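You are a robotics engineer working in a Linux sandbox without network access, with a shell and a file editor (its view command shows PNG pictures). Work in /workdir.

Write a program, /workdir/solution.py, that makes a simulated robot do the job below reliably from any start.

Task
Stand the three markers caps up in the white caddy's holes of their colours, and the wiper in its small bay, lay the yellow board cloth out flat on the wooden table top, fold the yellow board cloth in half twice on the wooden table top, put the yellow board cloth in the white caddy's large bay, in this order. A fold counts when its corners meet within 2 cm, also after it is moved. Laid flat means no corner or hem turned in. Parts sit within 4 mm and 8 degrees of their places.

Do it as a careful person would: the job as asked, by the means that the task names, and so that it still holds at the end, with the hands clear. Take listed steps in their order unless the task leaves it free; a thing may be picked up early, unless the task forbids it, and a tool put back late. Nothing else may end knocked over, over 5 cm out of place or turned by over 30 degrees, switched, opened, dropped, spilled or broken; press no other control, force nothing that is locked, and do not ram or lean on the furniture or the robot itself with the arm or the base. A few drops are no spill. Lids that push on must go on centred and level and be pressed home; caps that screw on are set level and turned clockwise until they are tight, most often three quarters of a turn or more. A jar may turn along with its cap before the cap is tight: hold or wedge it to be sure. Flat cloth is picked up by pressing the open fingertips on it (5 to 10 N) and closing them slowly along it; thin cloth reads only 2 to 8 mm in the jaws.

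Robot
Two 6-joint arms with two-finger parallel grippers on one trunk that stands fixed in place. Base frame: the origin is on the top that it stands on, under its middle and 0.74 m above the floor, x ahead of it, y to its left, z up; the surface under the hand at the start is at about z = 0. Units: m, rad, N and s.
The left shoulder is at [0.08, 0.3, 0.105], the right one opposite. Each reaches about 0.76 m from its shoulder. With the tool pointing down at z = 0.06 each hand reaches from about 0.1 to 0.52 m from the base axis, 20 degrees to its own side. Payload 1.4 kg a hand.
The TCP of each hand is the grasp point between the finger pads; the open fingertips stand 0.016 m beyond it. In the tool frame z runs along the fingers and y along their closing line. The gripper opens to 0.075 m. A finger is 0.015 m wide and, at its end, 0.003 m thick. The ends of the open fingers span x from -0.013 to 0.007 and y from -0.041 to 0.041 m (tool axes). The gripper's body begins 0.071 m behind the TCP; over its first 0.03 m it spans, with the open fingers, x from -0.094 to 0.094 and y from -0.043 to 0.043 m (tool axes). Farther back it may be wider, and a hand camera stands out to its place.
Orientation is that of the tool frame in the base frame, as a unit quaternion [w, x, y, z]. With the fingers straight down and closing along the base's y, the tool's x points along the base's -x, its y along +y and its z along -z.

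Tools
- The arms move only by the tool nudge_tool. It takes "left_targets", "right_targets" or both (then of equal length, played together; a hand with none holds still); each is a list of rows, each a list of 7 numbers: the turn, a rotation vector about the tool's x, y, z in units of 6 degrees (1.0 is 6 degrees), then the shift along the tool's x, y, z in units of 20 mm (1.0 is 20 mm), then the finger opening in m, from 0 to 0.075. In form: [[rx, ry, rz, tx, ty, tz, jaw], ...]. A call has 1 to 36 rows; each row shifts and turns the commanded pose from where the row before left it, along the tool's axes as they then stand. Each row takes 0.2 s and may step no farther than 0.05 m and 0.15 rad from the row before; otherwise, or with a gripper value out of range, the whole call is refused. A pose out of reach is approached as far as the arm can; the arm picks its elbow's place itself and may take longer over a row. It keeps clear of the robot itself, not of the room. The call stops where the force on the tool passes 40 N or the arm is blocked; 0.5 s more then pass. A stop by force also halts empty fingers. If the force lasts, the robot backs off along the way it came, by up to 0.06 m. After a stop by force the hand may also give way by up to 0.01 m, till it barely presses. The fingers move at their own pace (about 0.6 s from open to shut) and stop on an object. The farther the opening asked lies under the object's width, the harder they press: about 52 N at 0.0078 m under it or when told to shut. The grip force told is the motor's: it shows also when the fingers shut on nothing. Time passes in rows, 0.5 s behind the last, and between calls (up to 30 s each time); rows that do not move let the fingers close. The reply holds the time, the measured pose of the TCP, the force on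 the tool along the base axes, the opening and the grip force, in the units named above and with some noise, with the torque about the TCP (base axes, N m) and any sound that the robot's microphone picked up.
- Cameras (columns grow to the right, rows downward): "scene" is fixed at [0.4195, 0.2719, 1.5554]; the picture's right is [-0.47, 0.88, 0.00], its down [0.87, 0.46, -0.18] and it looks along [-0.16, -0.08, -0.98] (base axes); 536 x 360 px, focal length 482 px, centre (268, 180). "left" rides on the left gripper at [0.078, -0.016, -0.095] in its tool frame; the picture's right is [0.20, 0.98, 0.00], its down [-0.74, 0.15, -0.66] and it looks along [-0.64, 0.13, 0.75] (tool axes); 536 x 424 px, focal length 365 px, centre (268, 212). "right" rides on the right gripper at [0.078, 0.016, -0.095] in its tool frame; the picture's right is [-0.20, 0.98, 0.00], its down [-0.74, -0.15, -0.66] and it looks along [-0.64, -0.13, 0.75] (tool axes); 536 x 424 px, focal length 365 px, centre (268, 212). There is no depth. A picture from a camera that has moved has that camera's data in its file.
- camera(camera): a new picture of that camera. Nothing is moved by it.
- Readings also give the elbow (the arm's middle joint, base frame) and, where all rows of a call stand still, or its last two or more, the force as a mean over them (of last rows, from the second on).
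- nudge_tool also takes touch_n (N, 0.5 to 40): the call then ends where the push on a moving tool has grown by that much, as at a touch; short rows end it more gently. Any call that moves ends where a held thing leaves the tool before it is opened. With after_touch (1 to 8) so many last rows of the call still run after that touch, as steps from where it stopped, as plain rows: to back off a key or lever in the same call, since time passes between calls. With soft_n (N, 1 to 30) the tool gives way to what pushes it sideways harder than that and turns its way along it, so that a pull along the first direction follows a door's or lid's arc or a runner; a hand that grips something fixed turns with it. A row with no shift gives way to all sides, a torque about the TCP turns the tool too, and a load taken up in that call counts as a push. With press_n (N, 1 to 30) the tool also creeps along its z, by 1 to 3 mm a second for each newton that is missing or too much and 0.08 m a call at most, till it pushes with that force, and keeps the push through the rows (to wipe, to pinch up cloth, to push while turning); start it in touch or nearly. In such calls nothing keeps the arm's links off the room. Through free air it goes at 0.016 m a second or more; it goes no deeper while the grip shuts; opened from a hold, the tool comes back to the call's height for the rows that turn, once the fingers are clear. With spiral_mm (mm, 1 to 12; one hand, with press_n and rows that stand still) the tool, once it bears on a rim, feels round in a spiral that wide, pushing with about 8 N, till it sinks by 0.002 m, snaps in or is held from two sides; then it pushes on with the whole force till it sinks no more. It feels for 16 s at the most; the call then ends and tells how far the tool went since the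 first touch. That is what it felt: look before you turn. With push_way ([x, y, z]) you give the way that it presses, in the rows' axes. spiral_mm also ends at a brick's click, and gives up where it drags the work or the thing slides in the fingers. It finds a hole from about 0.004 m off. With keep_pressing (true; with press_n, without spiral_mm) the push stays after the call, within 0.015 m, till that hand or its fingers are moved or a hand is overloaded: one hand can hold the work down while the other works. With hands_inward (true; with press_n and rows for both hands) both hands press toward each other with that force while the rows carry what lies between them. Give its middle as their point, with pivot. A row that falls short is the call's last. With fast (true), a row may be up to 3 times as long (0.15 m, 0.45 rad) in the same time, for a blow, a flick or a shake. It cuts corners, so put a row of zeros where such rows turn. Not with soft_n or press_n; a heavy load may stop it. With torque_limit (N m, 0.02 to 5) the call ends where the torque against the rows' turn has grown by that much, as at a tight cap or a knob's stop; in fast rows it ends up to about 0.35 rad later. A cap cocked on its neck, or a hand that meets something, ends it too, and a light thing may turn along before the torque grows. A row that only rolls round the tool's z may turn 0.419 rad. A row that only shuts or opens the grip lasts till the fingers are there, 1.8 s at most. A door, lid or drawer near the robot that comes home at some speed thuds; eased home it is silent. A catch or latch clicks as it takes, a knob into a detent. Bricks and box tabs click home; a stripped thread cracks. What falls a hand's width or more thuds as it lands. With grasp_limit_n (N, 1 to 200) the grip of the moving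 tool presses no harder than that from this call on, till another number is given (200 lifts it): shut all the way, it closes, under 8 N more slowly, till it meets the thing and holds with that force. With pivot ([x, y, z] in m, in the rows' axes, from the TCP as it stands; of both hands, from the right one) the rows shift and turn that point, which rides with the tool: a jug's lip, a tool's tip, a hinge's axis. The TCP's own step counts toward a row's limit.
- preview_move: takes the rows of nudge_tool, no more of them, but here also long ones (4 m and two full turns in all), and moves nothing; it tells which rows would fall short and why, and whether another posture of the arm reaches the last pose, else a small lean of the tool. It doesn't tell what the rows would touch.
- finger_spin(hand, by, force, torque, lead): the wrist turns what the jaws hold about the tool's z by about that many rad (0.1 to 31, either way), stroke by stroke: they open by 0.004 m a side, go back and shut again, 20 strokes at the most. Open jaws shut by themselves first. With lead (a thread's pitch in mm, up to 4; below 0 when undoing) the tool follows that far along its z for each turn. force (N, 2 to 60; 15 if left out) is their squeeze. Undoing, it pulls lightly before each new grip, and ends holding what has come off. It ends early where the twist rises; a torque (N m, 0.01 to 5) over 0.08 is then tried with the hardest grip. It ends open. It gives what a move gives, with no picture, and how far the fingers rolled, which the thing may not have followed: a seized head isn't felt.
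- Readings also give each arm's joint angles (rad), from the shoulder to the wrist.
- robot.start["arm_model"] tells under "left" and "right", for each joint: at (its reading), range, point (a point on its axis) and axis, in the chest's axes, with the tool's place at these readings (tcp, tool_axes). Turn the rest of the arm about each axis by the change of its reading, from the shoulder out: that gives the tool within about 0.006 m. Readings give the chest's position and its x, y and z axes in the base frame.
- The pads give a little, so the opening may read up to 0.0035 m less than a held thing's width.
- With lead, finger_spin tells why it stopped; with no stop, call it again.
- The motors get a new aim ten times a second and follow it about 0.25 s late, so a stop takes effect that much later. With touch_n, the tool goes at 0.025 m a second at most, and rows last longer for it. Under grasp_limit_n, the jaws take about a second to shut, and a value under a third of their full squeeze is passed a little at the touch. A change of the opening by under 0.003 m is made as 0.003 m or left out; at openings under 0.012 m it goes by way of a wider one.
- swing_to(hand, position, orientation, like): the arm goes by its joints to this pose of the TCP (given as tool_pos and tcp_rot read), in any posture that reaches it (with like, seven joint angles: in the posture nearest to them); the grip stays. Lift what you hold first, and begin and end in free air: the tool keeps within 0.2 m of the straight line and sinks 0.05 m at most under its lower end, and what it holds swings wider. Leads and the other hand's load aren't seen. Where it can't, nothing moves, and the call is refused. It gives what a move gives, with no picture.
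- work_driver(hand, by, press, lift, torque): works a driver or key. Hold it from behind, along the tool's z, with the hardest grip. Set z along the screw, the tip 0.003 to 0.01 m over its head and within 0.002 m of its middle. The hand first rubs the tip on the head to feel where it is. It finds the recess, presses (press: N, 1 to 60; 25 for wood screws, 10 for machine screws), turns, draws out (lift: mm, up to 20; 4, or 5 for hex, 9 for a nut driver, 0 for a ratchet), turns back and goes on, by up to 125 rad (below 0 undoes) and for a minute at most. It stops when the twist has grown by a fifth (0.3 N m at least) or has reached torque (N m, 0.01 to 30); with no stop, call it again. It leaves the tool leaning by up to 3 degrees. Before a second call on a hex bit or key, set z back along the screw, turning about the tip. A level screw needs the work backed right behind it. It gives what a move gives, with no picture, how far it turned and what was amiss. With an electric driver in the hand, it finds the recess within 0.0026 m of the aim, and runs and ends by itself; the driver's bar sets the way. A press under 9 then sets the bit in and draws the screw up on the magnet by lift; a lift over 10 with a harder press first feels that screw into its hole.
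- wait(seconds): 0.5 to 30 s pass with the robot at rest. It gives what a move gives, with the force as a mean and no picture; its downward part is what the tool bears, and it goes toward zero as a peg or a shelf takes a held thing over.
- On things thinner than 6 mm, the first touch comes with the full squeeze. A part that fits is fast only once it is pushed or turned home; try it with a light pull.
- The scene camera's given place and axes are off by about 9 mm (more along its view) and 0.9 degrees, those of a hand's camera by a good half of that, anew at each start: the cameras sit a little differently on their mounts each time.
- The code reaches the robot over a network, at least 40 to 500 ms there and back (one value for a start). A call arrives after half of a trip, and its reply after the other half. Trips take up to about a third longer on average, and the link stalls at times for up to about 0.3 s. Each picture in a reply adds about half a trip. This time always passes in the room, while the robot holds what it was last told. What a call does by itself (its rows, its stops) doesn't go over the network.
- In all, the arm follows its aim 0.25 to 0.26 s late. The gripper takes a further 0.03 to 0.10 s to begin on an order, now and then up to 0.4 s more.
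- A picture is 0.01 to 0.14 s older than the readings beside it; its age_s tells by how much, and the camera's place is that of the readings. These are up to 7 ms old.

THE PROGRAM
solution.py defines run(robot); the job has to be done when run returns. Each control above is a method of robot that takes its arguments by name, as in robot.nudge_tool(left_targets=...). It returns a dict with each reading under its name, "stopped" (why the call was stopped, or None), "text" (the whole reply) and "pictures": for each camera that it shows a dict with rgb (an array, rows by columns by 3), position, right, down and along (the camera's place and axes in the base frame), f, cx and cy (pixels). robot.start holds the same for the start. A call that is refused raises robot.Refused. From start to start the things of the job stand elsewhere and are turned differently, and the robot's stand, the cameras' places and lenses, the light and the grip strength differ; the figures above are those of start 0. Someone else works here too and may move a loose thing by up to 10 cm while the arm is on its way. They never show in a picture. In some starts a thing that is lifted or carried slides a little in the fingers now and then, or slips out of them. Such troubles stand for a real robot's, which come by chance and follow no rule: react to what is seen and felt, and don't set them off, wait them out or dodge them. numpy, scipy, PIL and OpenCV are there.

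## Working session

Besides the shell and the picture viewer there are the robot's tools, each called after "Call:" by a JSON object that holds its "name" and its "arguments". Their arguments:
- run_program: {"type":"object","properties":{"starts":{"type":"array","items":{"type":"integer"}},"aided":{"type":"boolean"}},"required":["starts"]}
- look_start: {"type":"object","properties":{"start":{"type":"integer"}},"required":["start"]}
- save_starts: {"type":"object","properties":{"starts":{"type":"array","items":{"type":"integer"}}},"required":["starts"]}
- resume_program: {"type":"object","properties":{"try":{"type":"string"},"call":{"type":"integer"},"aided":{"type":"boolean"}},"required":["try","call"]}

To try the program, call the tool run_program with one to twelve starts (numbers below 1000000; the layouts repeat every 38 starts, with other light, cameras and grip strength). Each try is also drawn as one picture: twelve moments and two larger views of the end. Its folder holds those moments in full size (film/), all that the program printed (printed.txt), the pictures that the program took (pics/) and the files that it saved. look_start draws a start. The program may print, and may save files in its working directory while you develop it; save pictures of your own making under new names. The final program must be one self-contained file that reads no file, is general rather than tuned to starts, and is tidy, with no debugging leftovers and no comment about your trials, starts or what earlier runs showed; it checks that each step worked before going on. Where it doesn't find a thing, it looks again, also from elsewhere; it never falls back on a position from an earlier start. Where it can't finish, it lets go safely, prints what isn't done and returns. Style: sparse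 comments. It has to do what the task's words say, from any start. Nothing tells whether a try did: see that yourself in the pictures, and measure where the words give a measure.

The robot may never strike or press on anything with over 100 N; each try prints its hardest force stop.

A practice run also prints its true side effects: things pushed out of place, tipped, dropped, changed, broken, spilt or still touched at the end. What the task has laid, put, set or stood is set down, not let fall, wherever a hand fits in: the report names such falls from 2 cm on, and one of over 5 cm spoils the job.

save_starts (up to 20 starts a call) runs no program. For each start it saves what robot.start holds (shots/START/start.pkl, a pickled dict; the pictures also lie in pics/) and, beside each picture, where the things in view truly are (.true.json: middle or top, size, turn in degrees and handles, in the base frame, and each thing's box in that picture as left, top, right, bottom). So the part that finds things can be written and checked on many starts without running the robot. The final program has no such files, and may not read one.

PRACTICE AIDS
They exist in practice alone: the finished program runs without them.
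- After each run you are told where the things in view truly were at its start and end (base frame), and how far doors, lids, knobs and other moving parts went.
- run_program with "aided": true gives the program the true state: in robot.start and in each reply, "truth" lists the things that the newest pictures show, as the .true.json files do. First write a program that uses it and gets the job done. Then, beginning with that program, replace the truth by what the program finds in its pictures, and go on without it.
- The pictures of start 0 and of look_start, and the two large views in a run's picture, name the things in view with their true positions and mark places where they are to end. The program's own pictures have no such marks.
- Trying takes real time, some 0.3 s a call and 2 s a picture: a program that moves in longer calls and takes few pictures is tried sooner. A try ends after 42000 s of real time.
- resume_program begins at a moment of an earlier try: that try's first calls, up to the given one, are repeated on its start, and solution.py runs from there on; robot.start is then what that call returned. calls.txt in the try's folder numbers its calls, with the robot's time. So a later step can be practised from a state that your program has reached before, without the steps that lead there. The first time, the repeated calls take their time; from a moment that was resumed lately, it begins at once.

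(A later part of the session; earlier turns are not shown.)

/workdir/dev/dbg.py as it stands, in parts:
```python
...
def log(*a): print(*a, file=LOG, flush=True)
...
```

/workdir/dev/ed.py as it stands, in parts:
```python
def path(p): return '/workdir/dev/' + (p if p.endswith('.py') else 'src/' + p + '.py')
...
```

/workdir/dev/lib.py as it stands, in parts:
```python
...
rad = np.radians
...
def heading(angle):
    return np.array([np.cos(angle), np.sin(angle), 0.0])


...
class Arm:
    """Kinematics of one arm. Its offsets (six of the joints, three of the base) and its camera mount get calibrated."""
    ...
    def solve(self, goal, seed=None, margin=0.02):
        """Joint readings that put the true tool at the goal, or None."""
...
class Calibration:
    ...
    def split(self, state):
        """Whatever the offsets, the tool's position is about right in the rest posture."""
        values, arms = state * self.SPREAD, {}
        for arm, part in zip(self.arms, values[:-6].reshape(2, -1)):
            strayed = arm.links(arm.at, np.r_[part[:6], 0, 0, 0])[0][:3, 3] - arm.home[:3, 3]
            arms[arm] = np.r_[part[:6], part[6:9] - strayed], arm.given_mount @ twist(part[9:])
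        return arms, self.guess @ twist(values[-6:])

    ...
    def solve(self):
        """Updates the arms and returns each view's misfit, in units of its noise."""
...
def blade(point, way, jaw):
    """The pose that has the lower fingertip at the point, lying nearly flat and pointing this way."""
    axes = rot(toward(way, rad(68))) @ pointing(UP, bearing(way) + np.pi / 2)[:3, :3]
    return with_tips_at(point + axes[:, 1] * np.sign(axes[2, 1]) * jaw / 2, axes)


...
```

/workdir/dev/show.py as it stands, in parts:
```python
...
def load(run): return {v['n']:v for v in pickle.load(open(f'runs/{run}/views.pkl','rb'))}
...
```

```bash
cd /workdir; python3 dev/t80.py 080 | cut -c1-200; python3 dev/t80.py 080 all | wc -l; cat dev/exp_s9.py dev/var_stow.py dev/hooks.py
```

```text
106 1220 l * k1 z 1 tries 1 d16 gap10.4 w1.8 wl 1.8 over  -15  21 -9 landed  -15  24 -8 tips  -29 -47  2 res   25 -11  1
106 1220 r * k0 z 6 tries 1 d16 gap 9.7 w1.6 wl 1.6 over   -8 -35  4 landed   -6 -28 16 tips   -9  39 -4 res   28  -5 -4
108  278 l * k0 z 1 tries 3 d24 gap 9.9 w2.0 wl 2.0 over    7   7 23 landed    8   7 23 tips  -23 -49 11 res   25 -24  2
108  278 r * k1 z 4 tries 1 d16 gap 9.0 w1.5 wl 1.5 over    6 -42 15 landed   13 -40 11 tips  -25  35 11 res   -8 -17  0
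108 1129 r * k1 z16 tries 1 d16 gap 9.4 w1.6 wl 1.6 over   10 -37  1 landed   11 -33 -3 tips  -23  47  4 res  -15  15 -1
111 1157 l * k1 z 1 tries 1 d16 gap 9.8 w1.7 wl 1.7 over  -16  41 16 landed    6  44 20 tips  -23 -51  7 res  -13   8  9
113  862 l * k0 z 2 tries 2 d20 gap 7.0 w2.1 wl 2.1 over  -11  25 21 landed   -4  26 24 tips  -19 -52  8 res   16  -8  9
114 1078 l * k1 z 1 tries 1 d16 gap 8.9 w0.5 wl 0.5 over  -26  27  6 landed  -16  35 16 tips  -22 -37  8 res    2   0 21
114 1078 r * k0 z 1 tries 2 d20 gap 8.9 w2.1 wl 2.1 over   -6 -26 -2 landed   -5 -26  8 tips   29  61 11 res   62  23  0
115 1013 l * k0 z 4 tries 1 d16 gap11.0 w1.5 wl 1.5 over   12  33 10 landed    6  21 20 tips   -2 -26 -2 res   20   3  3
116  269 l * k0 z 1 tries 2 d20 gap 9.2 w2.3 wl 2.3 over   -4  28 13 landed    6  28 17 tips   27 -60 11 res   61 -31  0
116  269 r * k1 z13 tries 1 d16 gap 9.4 w1.9 wl 1.9 over   -4 -36 20 landed   -2 -36 23 tips  -18  35 11 res    5 -25 -2
116  900 r * k1 z13 tries 1 d16 gap10.1 w0.8 wl 0.8 over   15 -16-13 landed    6 -20-10 tips  -24  48 11 res  -22  -4  1
52
PEEK = False; BEGAN = time.time(); CAP = 85 * 60
try: VAR = variant()
except Exception: VAR = dict(stow='corner', depth=24)
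STOW[0] = VAR['stow']; SHOVEL_DEPTH = VAR['depth'] / 1000
_advance = Cloth.advance
def advance(self):
    age = time.time() - BEGAN
    if age > CAP - 360 and LAST[0] not in ('smooth', 'fold_once', 'fold_again', 'flatten', 'stow', 'slide') or age > CAP + 360: raise Failed('time')
    if not _advance(self): return False
    C = corners(self.bench); say('DONE', COUNT['call'], int(age / 60), C is not None and mm(max(distance(a, b) for a, b in combinations(C, 2)))); print(OUT[-1])
    if age > CAP - 1200: return True
    self.setbacks = 3; self.looks = [self.bay()]
    return _advance(self)
Cloth.advance = advance
run = guarded(run)
_shovel = Hands.shovel
def direct(self, arm, quad, plies, inset, onward):
    body, inward, point, arm.jaw = self.body, quad.inward[3], quad.on_side(3, inset), 0.05
    body.travel({arm: arm.within_reach(pointing(point + 0.05 * UP + 0.013 * inward, bearing(inward) + np.pi / 2))})
    point = Outline([self.look(arm)], 0.006).edge(point, inward)
    if point is None: raise Setback('the cloth has moved')
    start = blade(point - 0.012 * inward, inward, arm.jaw)
    try:
        body.go(arm, shifted(start, 0.025 * UP)); body.go(arm, shifted(start, 0.002 * UP), speed=0.05)
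        press = dict(press_n=2, push_way=downward([start])); body.grip({arm: arm.jaw}, 2, **press)
        body.go(arm, shifted(start, 0.038 * inward), speed=0.026, **press)
        body.play({arm: [shifted(arm.read_pose, -0.0012 * k * UP) for k in range(1, 5)]}, [0.75, 0.5, 0.25, 0]); body.grip({arm: 0.0})
        if not holds_cloth(arm) or arm.width < 0.0025:
            body.grip({arm: 0.02}); body.go(arm, shifted(arm.pose, -0.045 * inward), speed=0.08)
            raise Setback("the finger did not get under the cloth")
    finally:
        self.carry({arm: [(at_height(tips_of(arm) + share * onward * inward, z), yaw_of(arm), tilt) for share, z, tilt in ((0.2, 0.035, 0.7 * tilt_of(arm)), (1, 0.042, UPRIGHT))]}, 0.13)
    log('  SHOVEL w%.1f' % (arm.width * 1000)); peek(self, [arm], 'shovelled')
STOW = ['corner']
def shovel(self, arm, quad, plies, *a):
    how = STOW[0] if plies == 4 else 'corner'; log('  HOW', plies, how, SHOVEL_DEPTH)
    return (direct if how == 'direct' else _shovel)(self, arm, quad, plies, *a)
Hands.shovel = shovel
def _shut(self, r, paths, openings=None, **o):
    if openings is not None and len(paths) == 1 and KIND[0] in ('fold_again', 'stow'):
        arm = next(iter(paths)); v = BENCH[0].look(arm); KEEP.add(v.n); log('  SHUT', KIND[0], v.n, mm(tips_of(arm)), 'w%.1f' % (arm.width * 1000)); T(BENCH[0], 'shut')
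spy(Body, 'play', None, _shut)
from itertools import combinations
PRESSED = {}; KIND = ['job']; LAST = [None]; OUT = []
def say(*a): log(*a); OUT.append(' '.join(map(str, a)))
_grip = Body.grip
def grip(self, jaws, rows=1, **o):
    r = _grip(self, jaws, rows, **o)
    if 'press_n' in o and min(jaws.values()) > 0: PRESSED.update({a: (a.pose, a.width) for a in jaws})
    return r
Body.grip = grip
_pinch = Hands.pinch
def pinch(self, grasps, poses):
    edges = {a: g.point for a, g in grasps.items()}
    _pinch(self, grasps, poses)
    for a, g in grasps.items():
        P, w = PRESSED[a]; y = P[:3, 1] * np.sign(P[:3, 1] @ g.inward); tips = apply(P, FINGER_END)
        log('SCOOP', dict(kind=KIND[0], arm=a.side[0], n=COUNT['call'], depth=mm(g.jaw - g.gap), gap=mm(g.gap), tilt=round(float(np.degrees(g.tilt)), 1),
            io=round(float(g.inward @ unit(g.point - a.base)), 2), lean=int(np.degrees(np.arcsin(abs(P[2, 0])))), true_tilt=round(float(np.degrees(np.arcsin(y[2]))), 1),
            true_gap=round(float((edges[a] - tips) @ g.inward + w / 2) * 1000, 1), z=round(float(tips[2]) * 1000, 1), w=round(a.width * 1000, 1), held=bool(holds_cloth(a))))
Hands.pinch = pinch
for _n in ('unfurl', 'spread', 'smooth', 'fold_once', 'fold_again', 'flatten', 'stow', 'slide', 'set_down'):
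    spy(Cloth, _n, lambda s, *a, _n=_n: (KIND.__setitem__(0, _n), LAST.__setitem__(0, None)), lambda s, r, *a, _n=_n: LAST.__setitem__(0, _n))
def corners(bench):
    t = [t for t in bench.body.truth or [] if 'cloth' in t['name']]
    return np.array(t[0]['own_corners']) if t else None
def peek(hands, arms, tag):
    log('  PEEK', KIND[0], tag, [(a.side[0], hands.bench.look(a).n, mm(tips_of(a))) for a in arms]); T(hands.bench, tag)
spy(Hands, 'shovel', None, lambda s, r, arm, *a: (log('  SHOVEL w%.1f' % (arm.width * 1000)), peek(s, [arm], 'shovelled')))
spy(Hands, 'pluck', lambda s, arm, p: log('  PLUCK', mm(p)), lambda s, r, arm, p: log('  PLUCKED w%.1f' % (arm.width * 1000)))
_corner_spread = corner_spread
def corner_spread(view, point, inward, thickness):
    KEEP.add(view.n); d = _corner_spread(view, point, inward, thickness); C = corners(BENCH[0]); ray = unit(view.camera.position - point); true = -1
    tag = 'fold_once' if thickness < .005 else 'stow' if point[1] > .5 else 'fold_again'
    log('  CLOSEUP', tag, view.arm.side[0], view.n, int(np.degrees(bearing(ray))), int(np.degrees(np.arcsin(ray[2]))), mm(point)); T(BENCH[0], 'closeup')
    if C is not None:
        C = C[np.argsort(np.linalg.norm(C - point, axis=1))[:2 if tag == 'fold_once' else 4]]; true = max(distance(a, b) for a, b in combinations(C, 2))
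    say('  SPREAD', tag, view.arm.side[0], view.n, 'est %.1f true %.1f' % (min(d, .999) * 1000, true * 1000), 'in', int(np.degrees(bearing(inward)))); return d
spy(Cloth, 'room_in_bay', None, lambda s, r, p: r > -.05 and log('  room %.1f' % (r * 1000), np.ndim(p)))
spy(Hands, 'measure', None, lambda s, o, *a: (LAST[0] in ('fold_once', 'fold_again', 'flatten', 'stow', 'slide') and T(s.bench, 'RESULT ' + LAST[0]), KIND.__setitem__(0, 'job')))
spy(Cloth, 'fold_once', lambda s, *a: S(s.bench, 'FLAT'))
```

```bash
cd /workdir; python3 - <<'E'
import re,glob,collections
tot=collections.Counter(); cnt=collections.Counter()
for d in sorted(glob.glob('runs/084_start*')):
    last=None; seq=[]
    for l in open(d+'/log.txt'):
        if l.startswith('== '):
            p=l.split()
            try: n=int(p[3])
            except: continue
            if last: tot[last[0]]+=n-last[1]; cnt[last[0]]+=1
            last=(p[1],n); seq.append(p[1])
    print(d[-3:],' '.join(s[:4] if not s.startswith('fold') else 'F'+s[5] for s in seq if s not in('advance','measure')))
for k in tot: print(k,cnt[k],tot[k],round(tot[k]/cnt[k]))
E
grep -m12 '^== ' runs/084_start124/log.txt
```

```text
118 pick inse pick inse pick inse pick seat pres put_ spre unfu lay spre lay spre lay smoo spre lay spre lay smoo set_ spre lay spre lay spre unfu set_ spre unfu lay spre lay spre lay spre lay spre unfu lay spre lay spre lay spre lay spre unfu set_ spre unfu lay spre unfu lay spre unfu set_ spre unfu lay spre unfu lay spre lay smoo Fo spre unfu lay spre lay smoo spre lay smoo spre lay smoo Fo spre unfu set_ set_
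119 pick inse pick inse pick inse pick seat pres put_ spre unfu lay spre unfu lay spre lay spre unfu lay smoo spre lay smoo Fo Fa set_ Fa set_ spre unfu lay spre lay smoo Fo spre unfu lay spre lay spre lay smoo Fo spre unfu lay spre lay smoo spre lay smoo Fo Fa flat stow slid slid slid spre unfu lay spre lay smoo spre lay set_ spre unfu lay set_
120 pick inse pick inse pick inse pick seat put_ pick seat put_ pick seat put_ pick seat put_ pick seat pres put_ spre unfu lay spre unfu lay spre lay smoo Fo spre unfu lay spre lay smoo Fo Fa flat spre unfu set_ spre unfu set_ spre unfu lay spre unfu lay spre unfu lay spre lay smoo spre lay spre lay smoo Fo spre unfu lay spre lay smoo Fo spre unfu lay spre lay spre lay spre lay smoo spre lay smoo spre lay smoo spre lay set_
121 pick inse pick inse pick inse pick seat pres put_ spre unfu lay spre lay spre lay smoo spre lay spre unfu lay spre unfu lay smoo spre lay smoo Fo spre unfu set_ spre unfu lay spre lay spre lay spre unfu lay spre lay smoo Fo spre unfu lay spre lay smoo Fo spre unfu lay spre lay spre lay smoo Fo Fa stow slid slid slid spre unfu lay set_
122 pick inse pick move put_ inse pick inse pick seat pres put_ spre unfu lay set_ spre unfu lay spre lay smoo set_ spre lay smoo spre lay smoo Fo Fa stow set_ slid slid slid spre unfu lay spre lay smoo set_ spre lay smoo Fo spre unfu lay spre lay spre lay smoo Fo spre unfu lay spre lay smoo spre lay smoo spre lay smoo spre lay smoo spre lay spre lay spre unfu lay spre set_ spre lay spre lay smoo spre lay set_ spre unfu lay spre lay spre unfu lay spre lay smoo Fo Fa stow set_ set_
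123 pick move put_ inse pick inse pick inse pick seat pres put_ spre unfu lay spre lay smoo spre lay smoo spre lay smoo spre lay smoo Fo Fa stow slid slid slid spre unfu lay spre lay smoo Fo Fa stow slid slid slid spre unfu lay spre lay smoo Fo Fa flat spre unfu lay spre lay smoo spre lay smoo spre lay smoo spre lay smoo spre lay smoo spre lay spre unfu lay spre lay smoo Fo Fa flat spre unfu set_ spre unfu lay spre lay smoo spre lay smoo Fo Fa stow slid slid slid
124 pick inse pick inse pick inse pick seat pres put_ spre unfu lay spre lay smoo Fo Fa spre unfu set_ spre unfu set_ spre unfu lay spre lay spre lay set_ spre unfu lay spre lay smoo Fo Fa stow spre unfu lay set_ spre unfu lay spre lay set_ spre unfu lay spre lay spre lay smoo Fo spre unfu lay spre lay spre lay set_ spre lay spre lay set_
125 pick inse pick inse pick inse pick seat pres put_ spre unfu lay spre lay smoo Fo Fa stow slid slid slid spre unfu set_ spre unfu set_ spre unfu lay spre lay smoo spre lay smoo Fo spre unfu set_ spre unfu lay spre unfu lay spre lay set_ spre lay smoo Fo Fa flat spre unfu lay spre lay smoo Fo Fa set_ Fa stow set_ stow spre unfu lay spre unfu lay spre unfu lay spre lay smoo Fo spre unfu lay set_
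126 pick inse pick inse pick inse pick seat put_ pick seat pres put_ spre unfu lay spre lay smoo spre lay smoo spre lay smoo Fo Fa spre unfu lay spre unfu lay spre lay smoo spre lay smoo spre lay smoo spre lay smoo spre lay smoo spre lay smoo spre unfu lay spre unfu lay spre lay spre unfu set_ spre unfu set_ spre unfu lay spre unfu lay spre lay smoo spre lay smoo spre lay spre lay spre unfu lay spre lay spre unfu lay spre lay set_
127 pick inse pick inse pick inse pick seat pres put_ spre unfu lay spre lay smoo spre lay smoo Fo spre unfu set_ spre unfu lay spre lay spre lay smoo spre lay smoo Fo Fa flat spre unfu lay spre unfu lay spre unfu lay spre lay smoo spre lay smoo spre lay spre lay smoo spre lay smoo spre lay smoo spre unfu set_ spre unfu set_ spre unfu lay spre lay smoo Fo Fa stow slid slid
128 pick inse pick move put_ inse pick inse pick seat put_ pick seat pres put_ spre unfu lay spre lay smoo spre lay smoo spre lay spre lay spre lay smoo spre lay smoo spre unfu lay spre lay set_ spre lay spre lay spre lay spre lay set_ smoo spre unfu lay set_ spre unfu lay spre lay smoo spre lay smoo Fo Fa stow spre unfu lay spre unfu lay spre lay smoo Fo spre unfu lay spre set_ spre unfu lay spre lay smoo Fo spre unfu lay spre lay set_
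129 pick inse pick inse pick inse pick seat pres put_ spre unfu lay spre lay set_ smoo Fo spre unfu lay spre unfu lay spre lay spre lay spre unfu lay spre lay spre lay smoo spre lay smoo spre lay smoo Fo Fa flat spre unfu lay spre lay spre lay smoo Fo spre unfu lay spre lay smoo Fo spre unfu lay smoo spre lay smoo spre lay smoo spre lay smoo spre lay spre lay smoo spre lay set_
pick_marker 36 271 8
insert_marker 36 473 13
pick_wiper 18 160 9
seat_wiper 18 519 29
press_home 12 79 7
put_away 12 142 12
spread 271 1713 6
unfurl 111 4027 36
lay 251 3458 14
smooth 103 1894 18
set_down 41 533 13
fold_once 42 1570 37
fold_again 23 571 25
flatten 7 95 14
stow 13 331 25
slide 21 229 11
put_back 9 60 7
move_marker 3 18 6
== pick_marker call 27 00:51:06
== insert_marker call 34 00:51:17
== pick_marker call 46 00:51:44
== insert_marker call 53 00:51:55
== pick_marker call 69 00:52:28
== insert_marker call 76 00:52:37
== pick_wiper call 87 00:53:01
== seat_wiper call 94 00:53:14
== press_home call 103 00:53:33
== put_away call 109 00:53:42
== spread call 119 00:53:56
== unfurl call 119 00:53:56
```

```bash
cd /workdir; cat dev/t79.py | head -40; python3 dev/t79.py 084 | cut -c1-220
```

```text
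# fold 2 (shovel): drag during the sweep, hold position, landing
import re,glob,sys,numpy as np
for d in sorted(sum([glob.glob(f'runs/{r}_start*') for r in sys.argv[1].split(',')],[])):
    row=None; f=lambda v:'%4d%4d%3d'%tuple(v)
    for l in open(d+'/log.txt'):
        if l.startswith('VARIANT'): V=eval('dict(%s)'%l[8:-10])
        if l.startswith('== '):
            if row and 'shut' in row: print(row)
            row=None
            if l.startswith('== fold_once'):
                C=np.array(last[0]); o=np.argsort(C[:,0]); order=sorted(o[:2],key=lambda k:-C[k,1])+sorted(o[2:],key=lambda k:C[k,1])
            if l.startswith('== fold_again'): B=np.array(last[0])[order]; row='%s %4s d%s FL%s FR%s'%(d[-3:],l.split()[3],V.get('depth'),f(B[3]),f(B[2])); n=0
        m=re.match(r'\s*TRUTH ([\w ]+?) (\[.*)',l)
        if m and eval(m[2]):
            last=eval(m[2]); C=np.array(last[0])
            if row and m[1]=='shut': S=C[order]; row+=' drag%s hold%4d%4d'%(f(S[3]-B[3]),*(tips-S[3])[:2])
            if row and m[1]=='measured' and '->' not in row: S=C[order]; row+=' -> NL%s FL%s FRmoved%s'%(f(S[0]-S[2]),f(S[3]-S[2]),f(S[2]-B[2]))
            if row and m[1]=='sight' and n==2: row+=' land%4d%4d est%4d%4d'%(*(tips-C[order][2])[:2],*(est-C[order][2])[:2])
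        m=re.match(r'\s*SHUT \w+ (\d+) (\[.*\]) w(.*)',l)
        if m and row: tips=np.array(eval(m[2])); row+=' shut%s w%s'%(m[1],m[3])
        m=re.match(r'\s*SIGHT l (\d+) tips (\[.*?\]) corner (\[.*?\])',l)
        if m and row: tips=np.array(eval(m[2])); est=np.array(eval(m[3])); n+=1
119  917 d20 FL 468 280  1 FR 479 -10  1 shut926 w2.5 drag  10  -7  0 hold -79 -21 land -65  18 est   6  -4 -> NL   9   1  7 FL  18  11 10 FRmoved  -1 -16  0
120  681 d20 FL 484 264  1 FR 473 -33  1 shut690 w2.5 drag   4  -5  0 hold -75 -17 land -72  26 est  -4  -3 -> NL   0   2  6 FL  -2  13 23 FRmoved   0  -8  0
121 1015 d20 FL 473 251  1 FR 456 -46  3 shut1024 w2.5 drag   2  -4  0 hold -73 -18 land -62  28 est   6  -1 -> NL  11   2  3 FL  12   6 13 FRmoved   1  -8 -2
122  438 d24 FL 475 277  1 FR 481 -19  1 shut447 w2.3 drag   8  -6  0 hold -79 -28 land -73  20 est  -4  -6 -> NL   4   4  4 FL   8   6  5 FRmoved   1  -5  1
122 1559 d24 FL 462 280  2 FR 482 -17  1 shut1568 w3.0 drag  18  -8 -1 hold -79 -31 land -74  19 est  -6  -6 -> NL   8   7  0 FL   9   7  5 FRmoved  -1  -7  0
123  428 d24 FL 477 260  1 FR 492 -35  3 shut437 w2.6 drag   2  -5  2 hold -69 -31 land -73  16 est  -2  -6 -> NL  -3  -5  2 FL   1  -1 16 FRmoved   0  -7 -2
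123  649 d24 FL 485 268  1 FR 473 -28  1 shut658 w2.6 drag  13 -10  1 hold -86 -21 land -72  29 est  -3  -3 -> NL   7   4  0 FL  13   6  8 FRmoved  -1  -4  0
123  860 d24 FL 485 262  2 FR 467 -33  2 shut869 w2.2 drag   5  -7  2 hold -67 -22 land -55  27 est  15  -3 -> NL  28   3  6 FL  11   6 15 FRmoved   2  -8  0
123 1304 d24 FL 488 273  3 FR 475 -24  6 shut1313 w3.0 drag   8  -8  1 hold -78 -19 land -64  35 est   1  -3 -> NL   8   3  3 FL  15  16  7 FRmoved   0  -9 -2
123 1566 d24 FL 475 270  1 FR 474 -25  2 shut1575 w3.0 drag   9  -7  1 hold -76 -24 land -71  23 est  -3  -2 -> NL  -1   0  4 FL   7   5  9 FRmoved   0  -8  0
124  253 d20 FL 472 270  1 FR 457 -26  1 shut262 w2.9 drag  51 -24 -6 hold-119  -1 land -69  40 est   3   4 -> NL  39  19  0 FL  53  34  0 FRmoved -17 -22  0
124  650 d20 FL 466 260  2 FR 481 -37  1 shut659 w2.6 drag   2  -4  2 hold -69 -25 land -64  22 est   8   1 -> NL  14  -1  3 FL  14   1  4 FRmoved  -1  -3  0
125  281 d24 FL 471 283  4 FR 477 -15  1 shut290 w3.3 drag  17  -9  1 hold -83 -26 land -74  36 est  -5   0 -> NL   7  -1  3 FL  16  11  2 FRmoved -11 -26  0
125  925 d24 FL 473 276  3 FR 472 -22  2 shut934 w2.7 drag   8  -7  1 hold -78 -20 land -74  36 est  -5  -2 -> NL  -5   1 11 FL   5  15 17 FRmoved   1 -11 -1
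125 1119 d24 FL 471 274  1 FR 491 -22  1 shut1128 w2.4 drag   7  -7  6 hold -72 -33 land -76  14 est  -5  -5 -> NL   0  -7  7 FL   0  -8 10 FRmoved   0   0  0
126  402 d20 FL 465 270  1 FR 465 -28  1 shut411 w2.6 drag  54 -29 -3 hold-127  -1 land -70  27 est  -2   5 -> NL  50  35 11 FL  58  69 -2 FRmoved -16 -19  0
127  562 d20 FL 478 278  1 FR 494 -18  1 shut571 w2.4 drag   5  -5  5 hold -62 -27 land -71  13 est  -3  -6 -> NL -12 -11  1 FL -15  -6 22 FRmoved   0  -1  0
127 1170 d20 FL 479 265  3 FR 477 -30  1 shut1179 w2.4 drag   4  -6  3 hold -72 -21 land -57  19 est  11  -1 -> NL  14  -4  4 FL  12   2  6 FRmoved  -2   1  0
128  891 d24 FL 490 253  3 FR 472 -40  1 shut900 w2.5 drag   5  -6  2 hold -74 -21 land -68  29 est   0  -4 -> NL   3  -2  9 FL   6   2  8 FRmoved  -1  -7  0
129  664 d24 FL 472 272  1 FR 475 -22  1 shut673 w2.3 drag   5  -7  1 hold -64 -26 land -64  21 est   4  -4 -> NL   9   3 15 FL  -3   9 23 FRmoved   0  -2  0
```

```bash
cd /workdir; grep -n -B12 -A3 "cannot reach" runs/084_start119/log.txt | cut -c1-220 | head -70; sed -n 95,232p dev/src/a_base.py
```

```text
675-  SPREAD fold_once r 401 est 5.6 true 3.0 in 132
676-== fold_again call 401 01:15:19
677-402 t797.5 r22 [ 261.3 -282.4  137.3] w74.7 g0 f1 roll-0.4   
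678-  HOW 2 corner 0.02
679-403 t802.5 l20 [363.3 286.8  50. ] w36.0 g0 f1 roll0.4   
680-404 camera left
681-  sight [363, 285, 0] [0, 0, 0]
682-  sight [332, 261, 0] [0, 0, 0]
683-405 t806.5 l12 [315.3 297.9  50. ] w36.0 g0 f1 roll-52.8   
684-406 t808.3 l4 [315.  298.   25.4] w36.0 g0 f1 roll-53.2   
685-407 t809.6 l2 [315.  297.6  24.9] w36.0 g0 f4 roll-53.5 {'press_n': 2, 'push_way': [7.889676829876534e-17, 0.9271838514847734, 0.37460660104149485]}  
686-408 t812.8 l11 [320.8 257.1  52.2] w36.0 g0 f-0 roll0.3   
687:  !! shovel the left hand cannot reach [0.41 0.27 0.02]
688-== set_down call 408 01:15:35
689-409 t814.1 l1 [322.9 256.4  52.6] w40.0 g0 f-1 roll0.3 r1 [ 261. -283.  137.] w39.8 g0 f0 roll-0.1   
690-410 t815.6 l3 [322.1 256.7  99.1] w40.0 g0 f-1 roll0.8 r3 [ 259.4 -283.   184.8] w39.8 g0 f-3 roll-0.1   
--
711-  SPREAD fold_once r 422 est 6.2 true 3.0 in 132
712-== fold_again call 422 01:15:59
713-423 t847.2 r22 [ 260.8 -284.   137.4] w74.7 g0 f1 roll-0.3   
714-  HOW 2 corner 0.02
715-424 t852.2 l20 [362.5 283.4  49.2] w36.0 g0 f1 roll0.1   
716-425 camera left
717-  sight [361, 283, 0] [0, 1, 0]
718-  sight [330, 260, 0] [2, 0, 0]
719-426 t856.2 l12 [315.  298.7  50.8] w36.0 g0 f3 roll-52.8   
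720-427 t858.0 l4 [315.6 298.1  25.3] w36.0 g0 f2 roll-53.3   
721-428 t859.3 l2 [315.6 297.7  24.9] w36.0 g0 f4 roll-53.5 {'press_n': 2, 'push_way': [1.8048421424444796e-16, 0.9271838515570298, 0.37460660086265424]}  
722-429 t862.4 l11 [321.6 256.3  52.5] w36.0 g0 f-1 roll0.1   
723:  !! shovel the left hand cannot reach [0.42 0.27 0.02]
724-== set_down call 429 01:16:13
725-430 t863.8 l1 [322.8 256.4  52.5] w40.0 g0 f0 roll0.4 r1 [ 260.2 -283.7  136.6] w39.8 g0 f0 roll-0.1   
726-431 t865.3 l3 [322.3 254.9  99.2] w40.0 g0 f-1 roll0.8 r3 [ 259.7 -283.9  185.3] w39.8 g0 f-2 roll-0.1   


def shifted(pose, shift):
    return frame(pose[:3, 3] + shift, pose[:3, :3])


def blend(a, b, share):
    turn = rotvec(a[:3, :3].T @ b[:3, :3])
    return frame(a[:3, 3] + share * (b[:3, 3] - a[:3, 3]), a[:3, :3] @ rot(share * turn))


def pointing(position, yaw, lean=0.0):
    """Tool pose with the fingers down, leaning forward along yaw; the jaws close across yaw."""
    return frame(position, rot(yaw * UP) @ rot([0, -lean, 0]) @ DOWN)


class Camera:
    def __init__(self, pose, picture):
        self.pose, self.f = pose, picture["f"]
        self.centre = np.array([picture["cx"], picture["cy"]]) - 0.5
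        self.position = pose[:3, 3]

    def project(self, points):
        local = (np.asarray(points, float) - self.position) @ self.pose[:3, :3]
        return local[..., :2] / np.maximum(local[..., 2:], 1e-3) * self.f + self.centre

    def rays(self, pixels):
        flat = (np.asarray(pixels, float) - self.centre) / self.f
        return np.concatenate([flat, np.ones_like(flat[..., :1])], -1) @ self.pose[:3, :3].T

    def on_plane(self, pixels, z):
        rays = self.rays(pixels)
        return self.position + rays * (z - self.position[2]) / np.minimum(rays[..., 2:], -1e-3)


def given_pose(picture):
    axes = np.array([picture["right"], picture["down"], picture["along"]]).T
    return frame(picture["position"], nearest_rotation(axes))


class Arm:
    """Kinematics of one arm. Its offsets (six of the joints, three of the base) and its camera mount get calibrated."""

    def __init__(self, side, start):
        model, chest = start["arm_model"][side], np.array(start["chest position"])
        self.side = side
        self.at = np.array(model["at"])[JOINTS]
        self.limits = np.array(model["range"])[JOINTS]
        self.points = np.array(model["point"])[JOINTS] + chest
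        self.axes = np.array([unit(a) for a in np.array(model["axis"])[JOINTS]])
        self.home = frame(model["tcp"] + chest, nearest_rotation(np.array(model["tool_axes"]).T))
        self.base = at_height(self.points[0], 0.0)
        self.offsets = np.zeros(9)
        self.jaw = start[side + "_width"]
        self.load = np.zeros((0, 3))
        self.read(start)
        self.given_mount = inverse(self.read_pose) @ given_pose(start["pictures"][side])
        self.mount = self.given_mount

    def read(self, reply):
        w, x, y, z = reply[self.side + "_tcp_rot"]
        self.read_pose = frame(reply[self.side + "_tool_pos"], Rotation.from_quat([x, y, z, w]).as_matrix())
        self.joints = np.array(reply[self.side + "_joint angles"])[JOINTS]
        self.width, self.squeeze = reply[self.side + "_width"], reply[self.side + "_grasp_force"]

    def links(self, joints, offsets):
        pose, points, axes = frame(offsets[6:], np.eye(3)), [], []
        for point, axis, angle in zip(self.points, self.axes, joints + offsets[:6] - self.at):
            points.append(apply(pose, point))
            axes.append(pose[:3, :3] @ axis)
            turn = rot(axis * angle)
            pose = pose @ frame(point - turn @ point, turn)
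        return pose @ self.home, np.array(points), np.array(axes)

    def forward(self, joints):
        """The tool's pose as it is read at these joint readings."""
        return self.links(joints, np.zeros(9))[0]

    def true_pose(self, joints):
        return self.links(joints, self.offsets)[0]

    def skeleton(self, joints):
        """Points along the links, the hand and its camera."""
        pose, points, _ = self.links(joints, self.offsets)
        bends = np.r_[points, apply(pose, [[0, 0, -0.1], [0.1, 0, -0.11], [0, 0, -0.09], [0, 0, -0.02]])]
        return np.concatenate([np.linspace(a, b, int(distance(a, b) / 0.025) + 2) for a, b in zip(bends, bends[1:])])

    def correction(self, joints, offsets=None):
        return self.links(joints, self.offsets if offsets is None else offsets)[0] @ inverse(self.forward(joints))

    @property
    def pose(self):
        return self.correction(self.joints) @ self.read_pose

    @property
    def position(self):
        return self.pose[:3, 3]

    def solve(self, goal, seed=None, margin=0.02):
        """Joint readings that put the true tool at the goal, or None."""
        if seed is None:
            toward = bearing(goal[:3, 3] - self.base) * self.axes[0, 2]
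            seed = [toward, 0.5, 1.4, 1.2, 1.57, 0.0]
        lowest, highest = self.limits[:, 0] + margin + 3 * max(margin, 0) * ELBOW, self.limits[:, 1] - margin
        joints, sizes = seed + ELBOW * max(0.3 - seed[2], 0), [np.inf] * 4
        for _ in range(40):
            pose, points, axes = self.links(joints, self.offsets)
            error = np.r_[goal[:3, 3] - pose[:3, 3], 0.3 * rotvec(goal[:3, :3] @ pose[:3, :3].T)]
            sizes.append(np.linalg.norm(error))
            if sizes[-1] < 1e-4:
                return joints
            if sizes[-1] > 0.9 * sizes[-5]:
                break
            jacobian = np.c_[np.cross(axes, pose[:3, 3] - points), 0.3 * axes].T
            step = np.linalg.solve(jacobian.T @ jacobian + 2e-5 * np.eye(6), jacobian.T @ error)
            step *= min(1.0, 0.5 / np.abs(step).max())
            joints = np.clip(joints + step, lowest, highest)
        return None

    def within_reach(self, goal, seed=None, margin=0.05):
        """The goal, leaning away from the arm's base (or back) by as little as it takes to reach it."""
        across = np.cross(unit(at_height(goal[:3, 3], 0.0) - self.base), UP)
        for lean in rad([0, 4, 8, 12, 16, 20, -8, 25, 30, -16, 36, 42, 50, 60, 70]):
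            pose = frame(goal[:3, 3], rot(across * lean) @ goal[:3, :3])
            if self.solve(pose, seed, margin) is not None:
                return pose
        raise Setback(f"the {self.side} hand cannot reach {np.round(goal[:3, 3], 2)}")

    def trace(self, poses, joints):
        """Joint readings along straight lines through the poses."""
        route, count = [], 4 if len(poses) < 5 else 1
        for a, b in zip(poses, poses[1:]):
            for k in range(count):
                joints = self.solve(blend(a, b, (k + 1) / count), joints, margin=-0.03)
                if joints is None:
                    raise Setback(f"the {self.side} hand cannot reach {np.round(b[:3, 3], 2)}")
                route.append(joints)
        return route
```

```bash
cd /workdir; cat > dev/t81.py <<'E'
import sys,pickle,numpy as np
sys.path.insert(0,'dev'); from lib import *
import glob
st=pickle.load(open(sorted(glob.glob('shots/*/start.pkl'))[0],'rb'))
arm=Arm('left',st)
for x,y in ((.40,.24),(.42,.27),(.42,.24),(.43,.28),(.44,.26)):
    print(x,y,[ (s, ''.join('+' if arm.solve(blade(np.array([x,y,0]),heading(rad(-90+s)),.036),margin=m) is not None else '-' for m in (-.03,.02,.05))) for s in (-16,-12,-8,-4,0,4,8,16)])
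E
python3 dev/t81.py
```

```text
0.4 0.24 [(-16, '---'), (-12, '---'), (-8, '---'), (-4, '++-'), (0, '+++'), (4, '+++'), (8, '+++'), (16, '+++')]
0.42 0.27 [(-16, '---'), (-12, '---'), (-8, '---'), (-4, '---'), (0, '+--'), (4, '+++'), (8, '+++'), (16, '+++')]
0.42 0.24 [(-16, '---'), (-12, '---'), (-8, '---'), (-4, '+--'), (0, '+++'), (4, '+++'), (8, '+++'), (16, '+++')]
0.43 0.28 [(-16, '---'), (-12, '---'), (-8, '---'), (-4, '---'), (0, '---'), (4, '++-'), (8, '+++'), (16, '+++')]
0.44 0.26 [(-16, '---'), (-12, '---'), (-8, '---'), (-4, '---'), (0, '---'), (4, '+++'), (8, '+++'), (16, '+++')]
```

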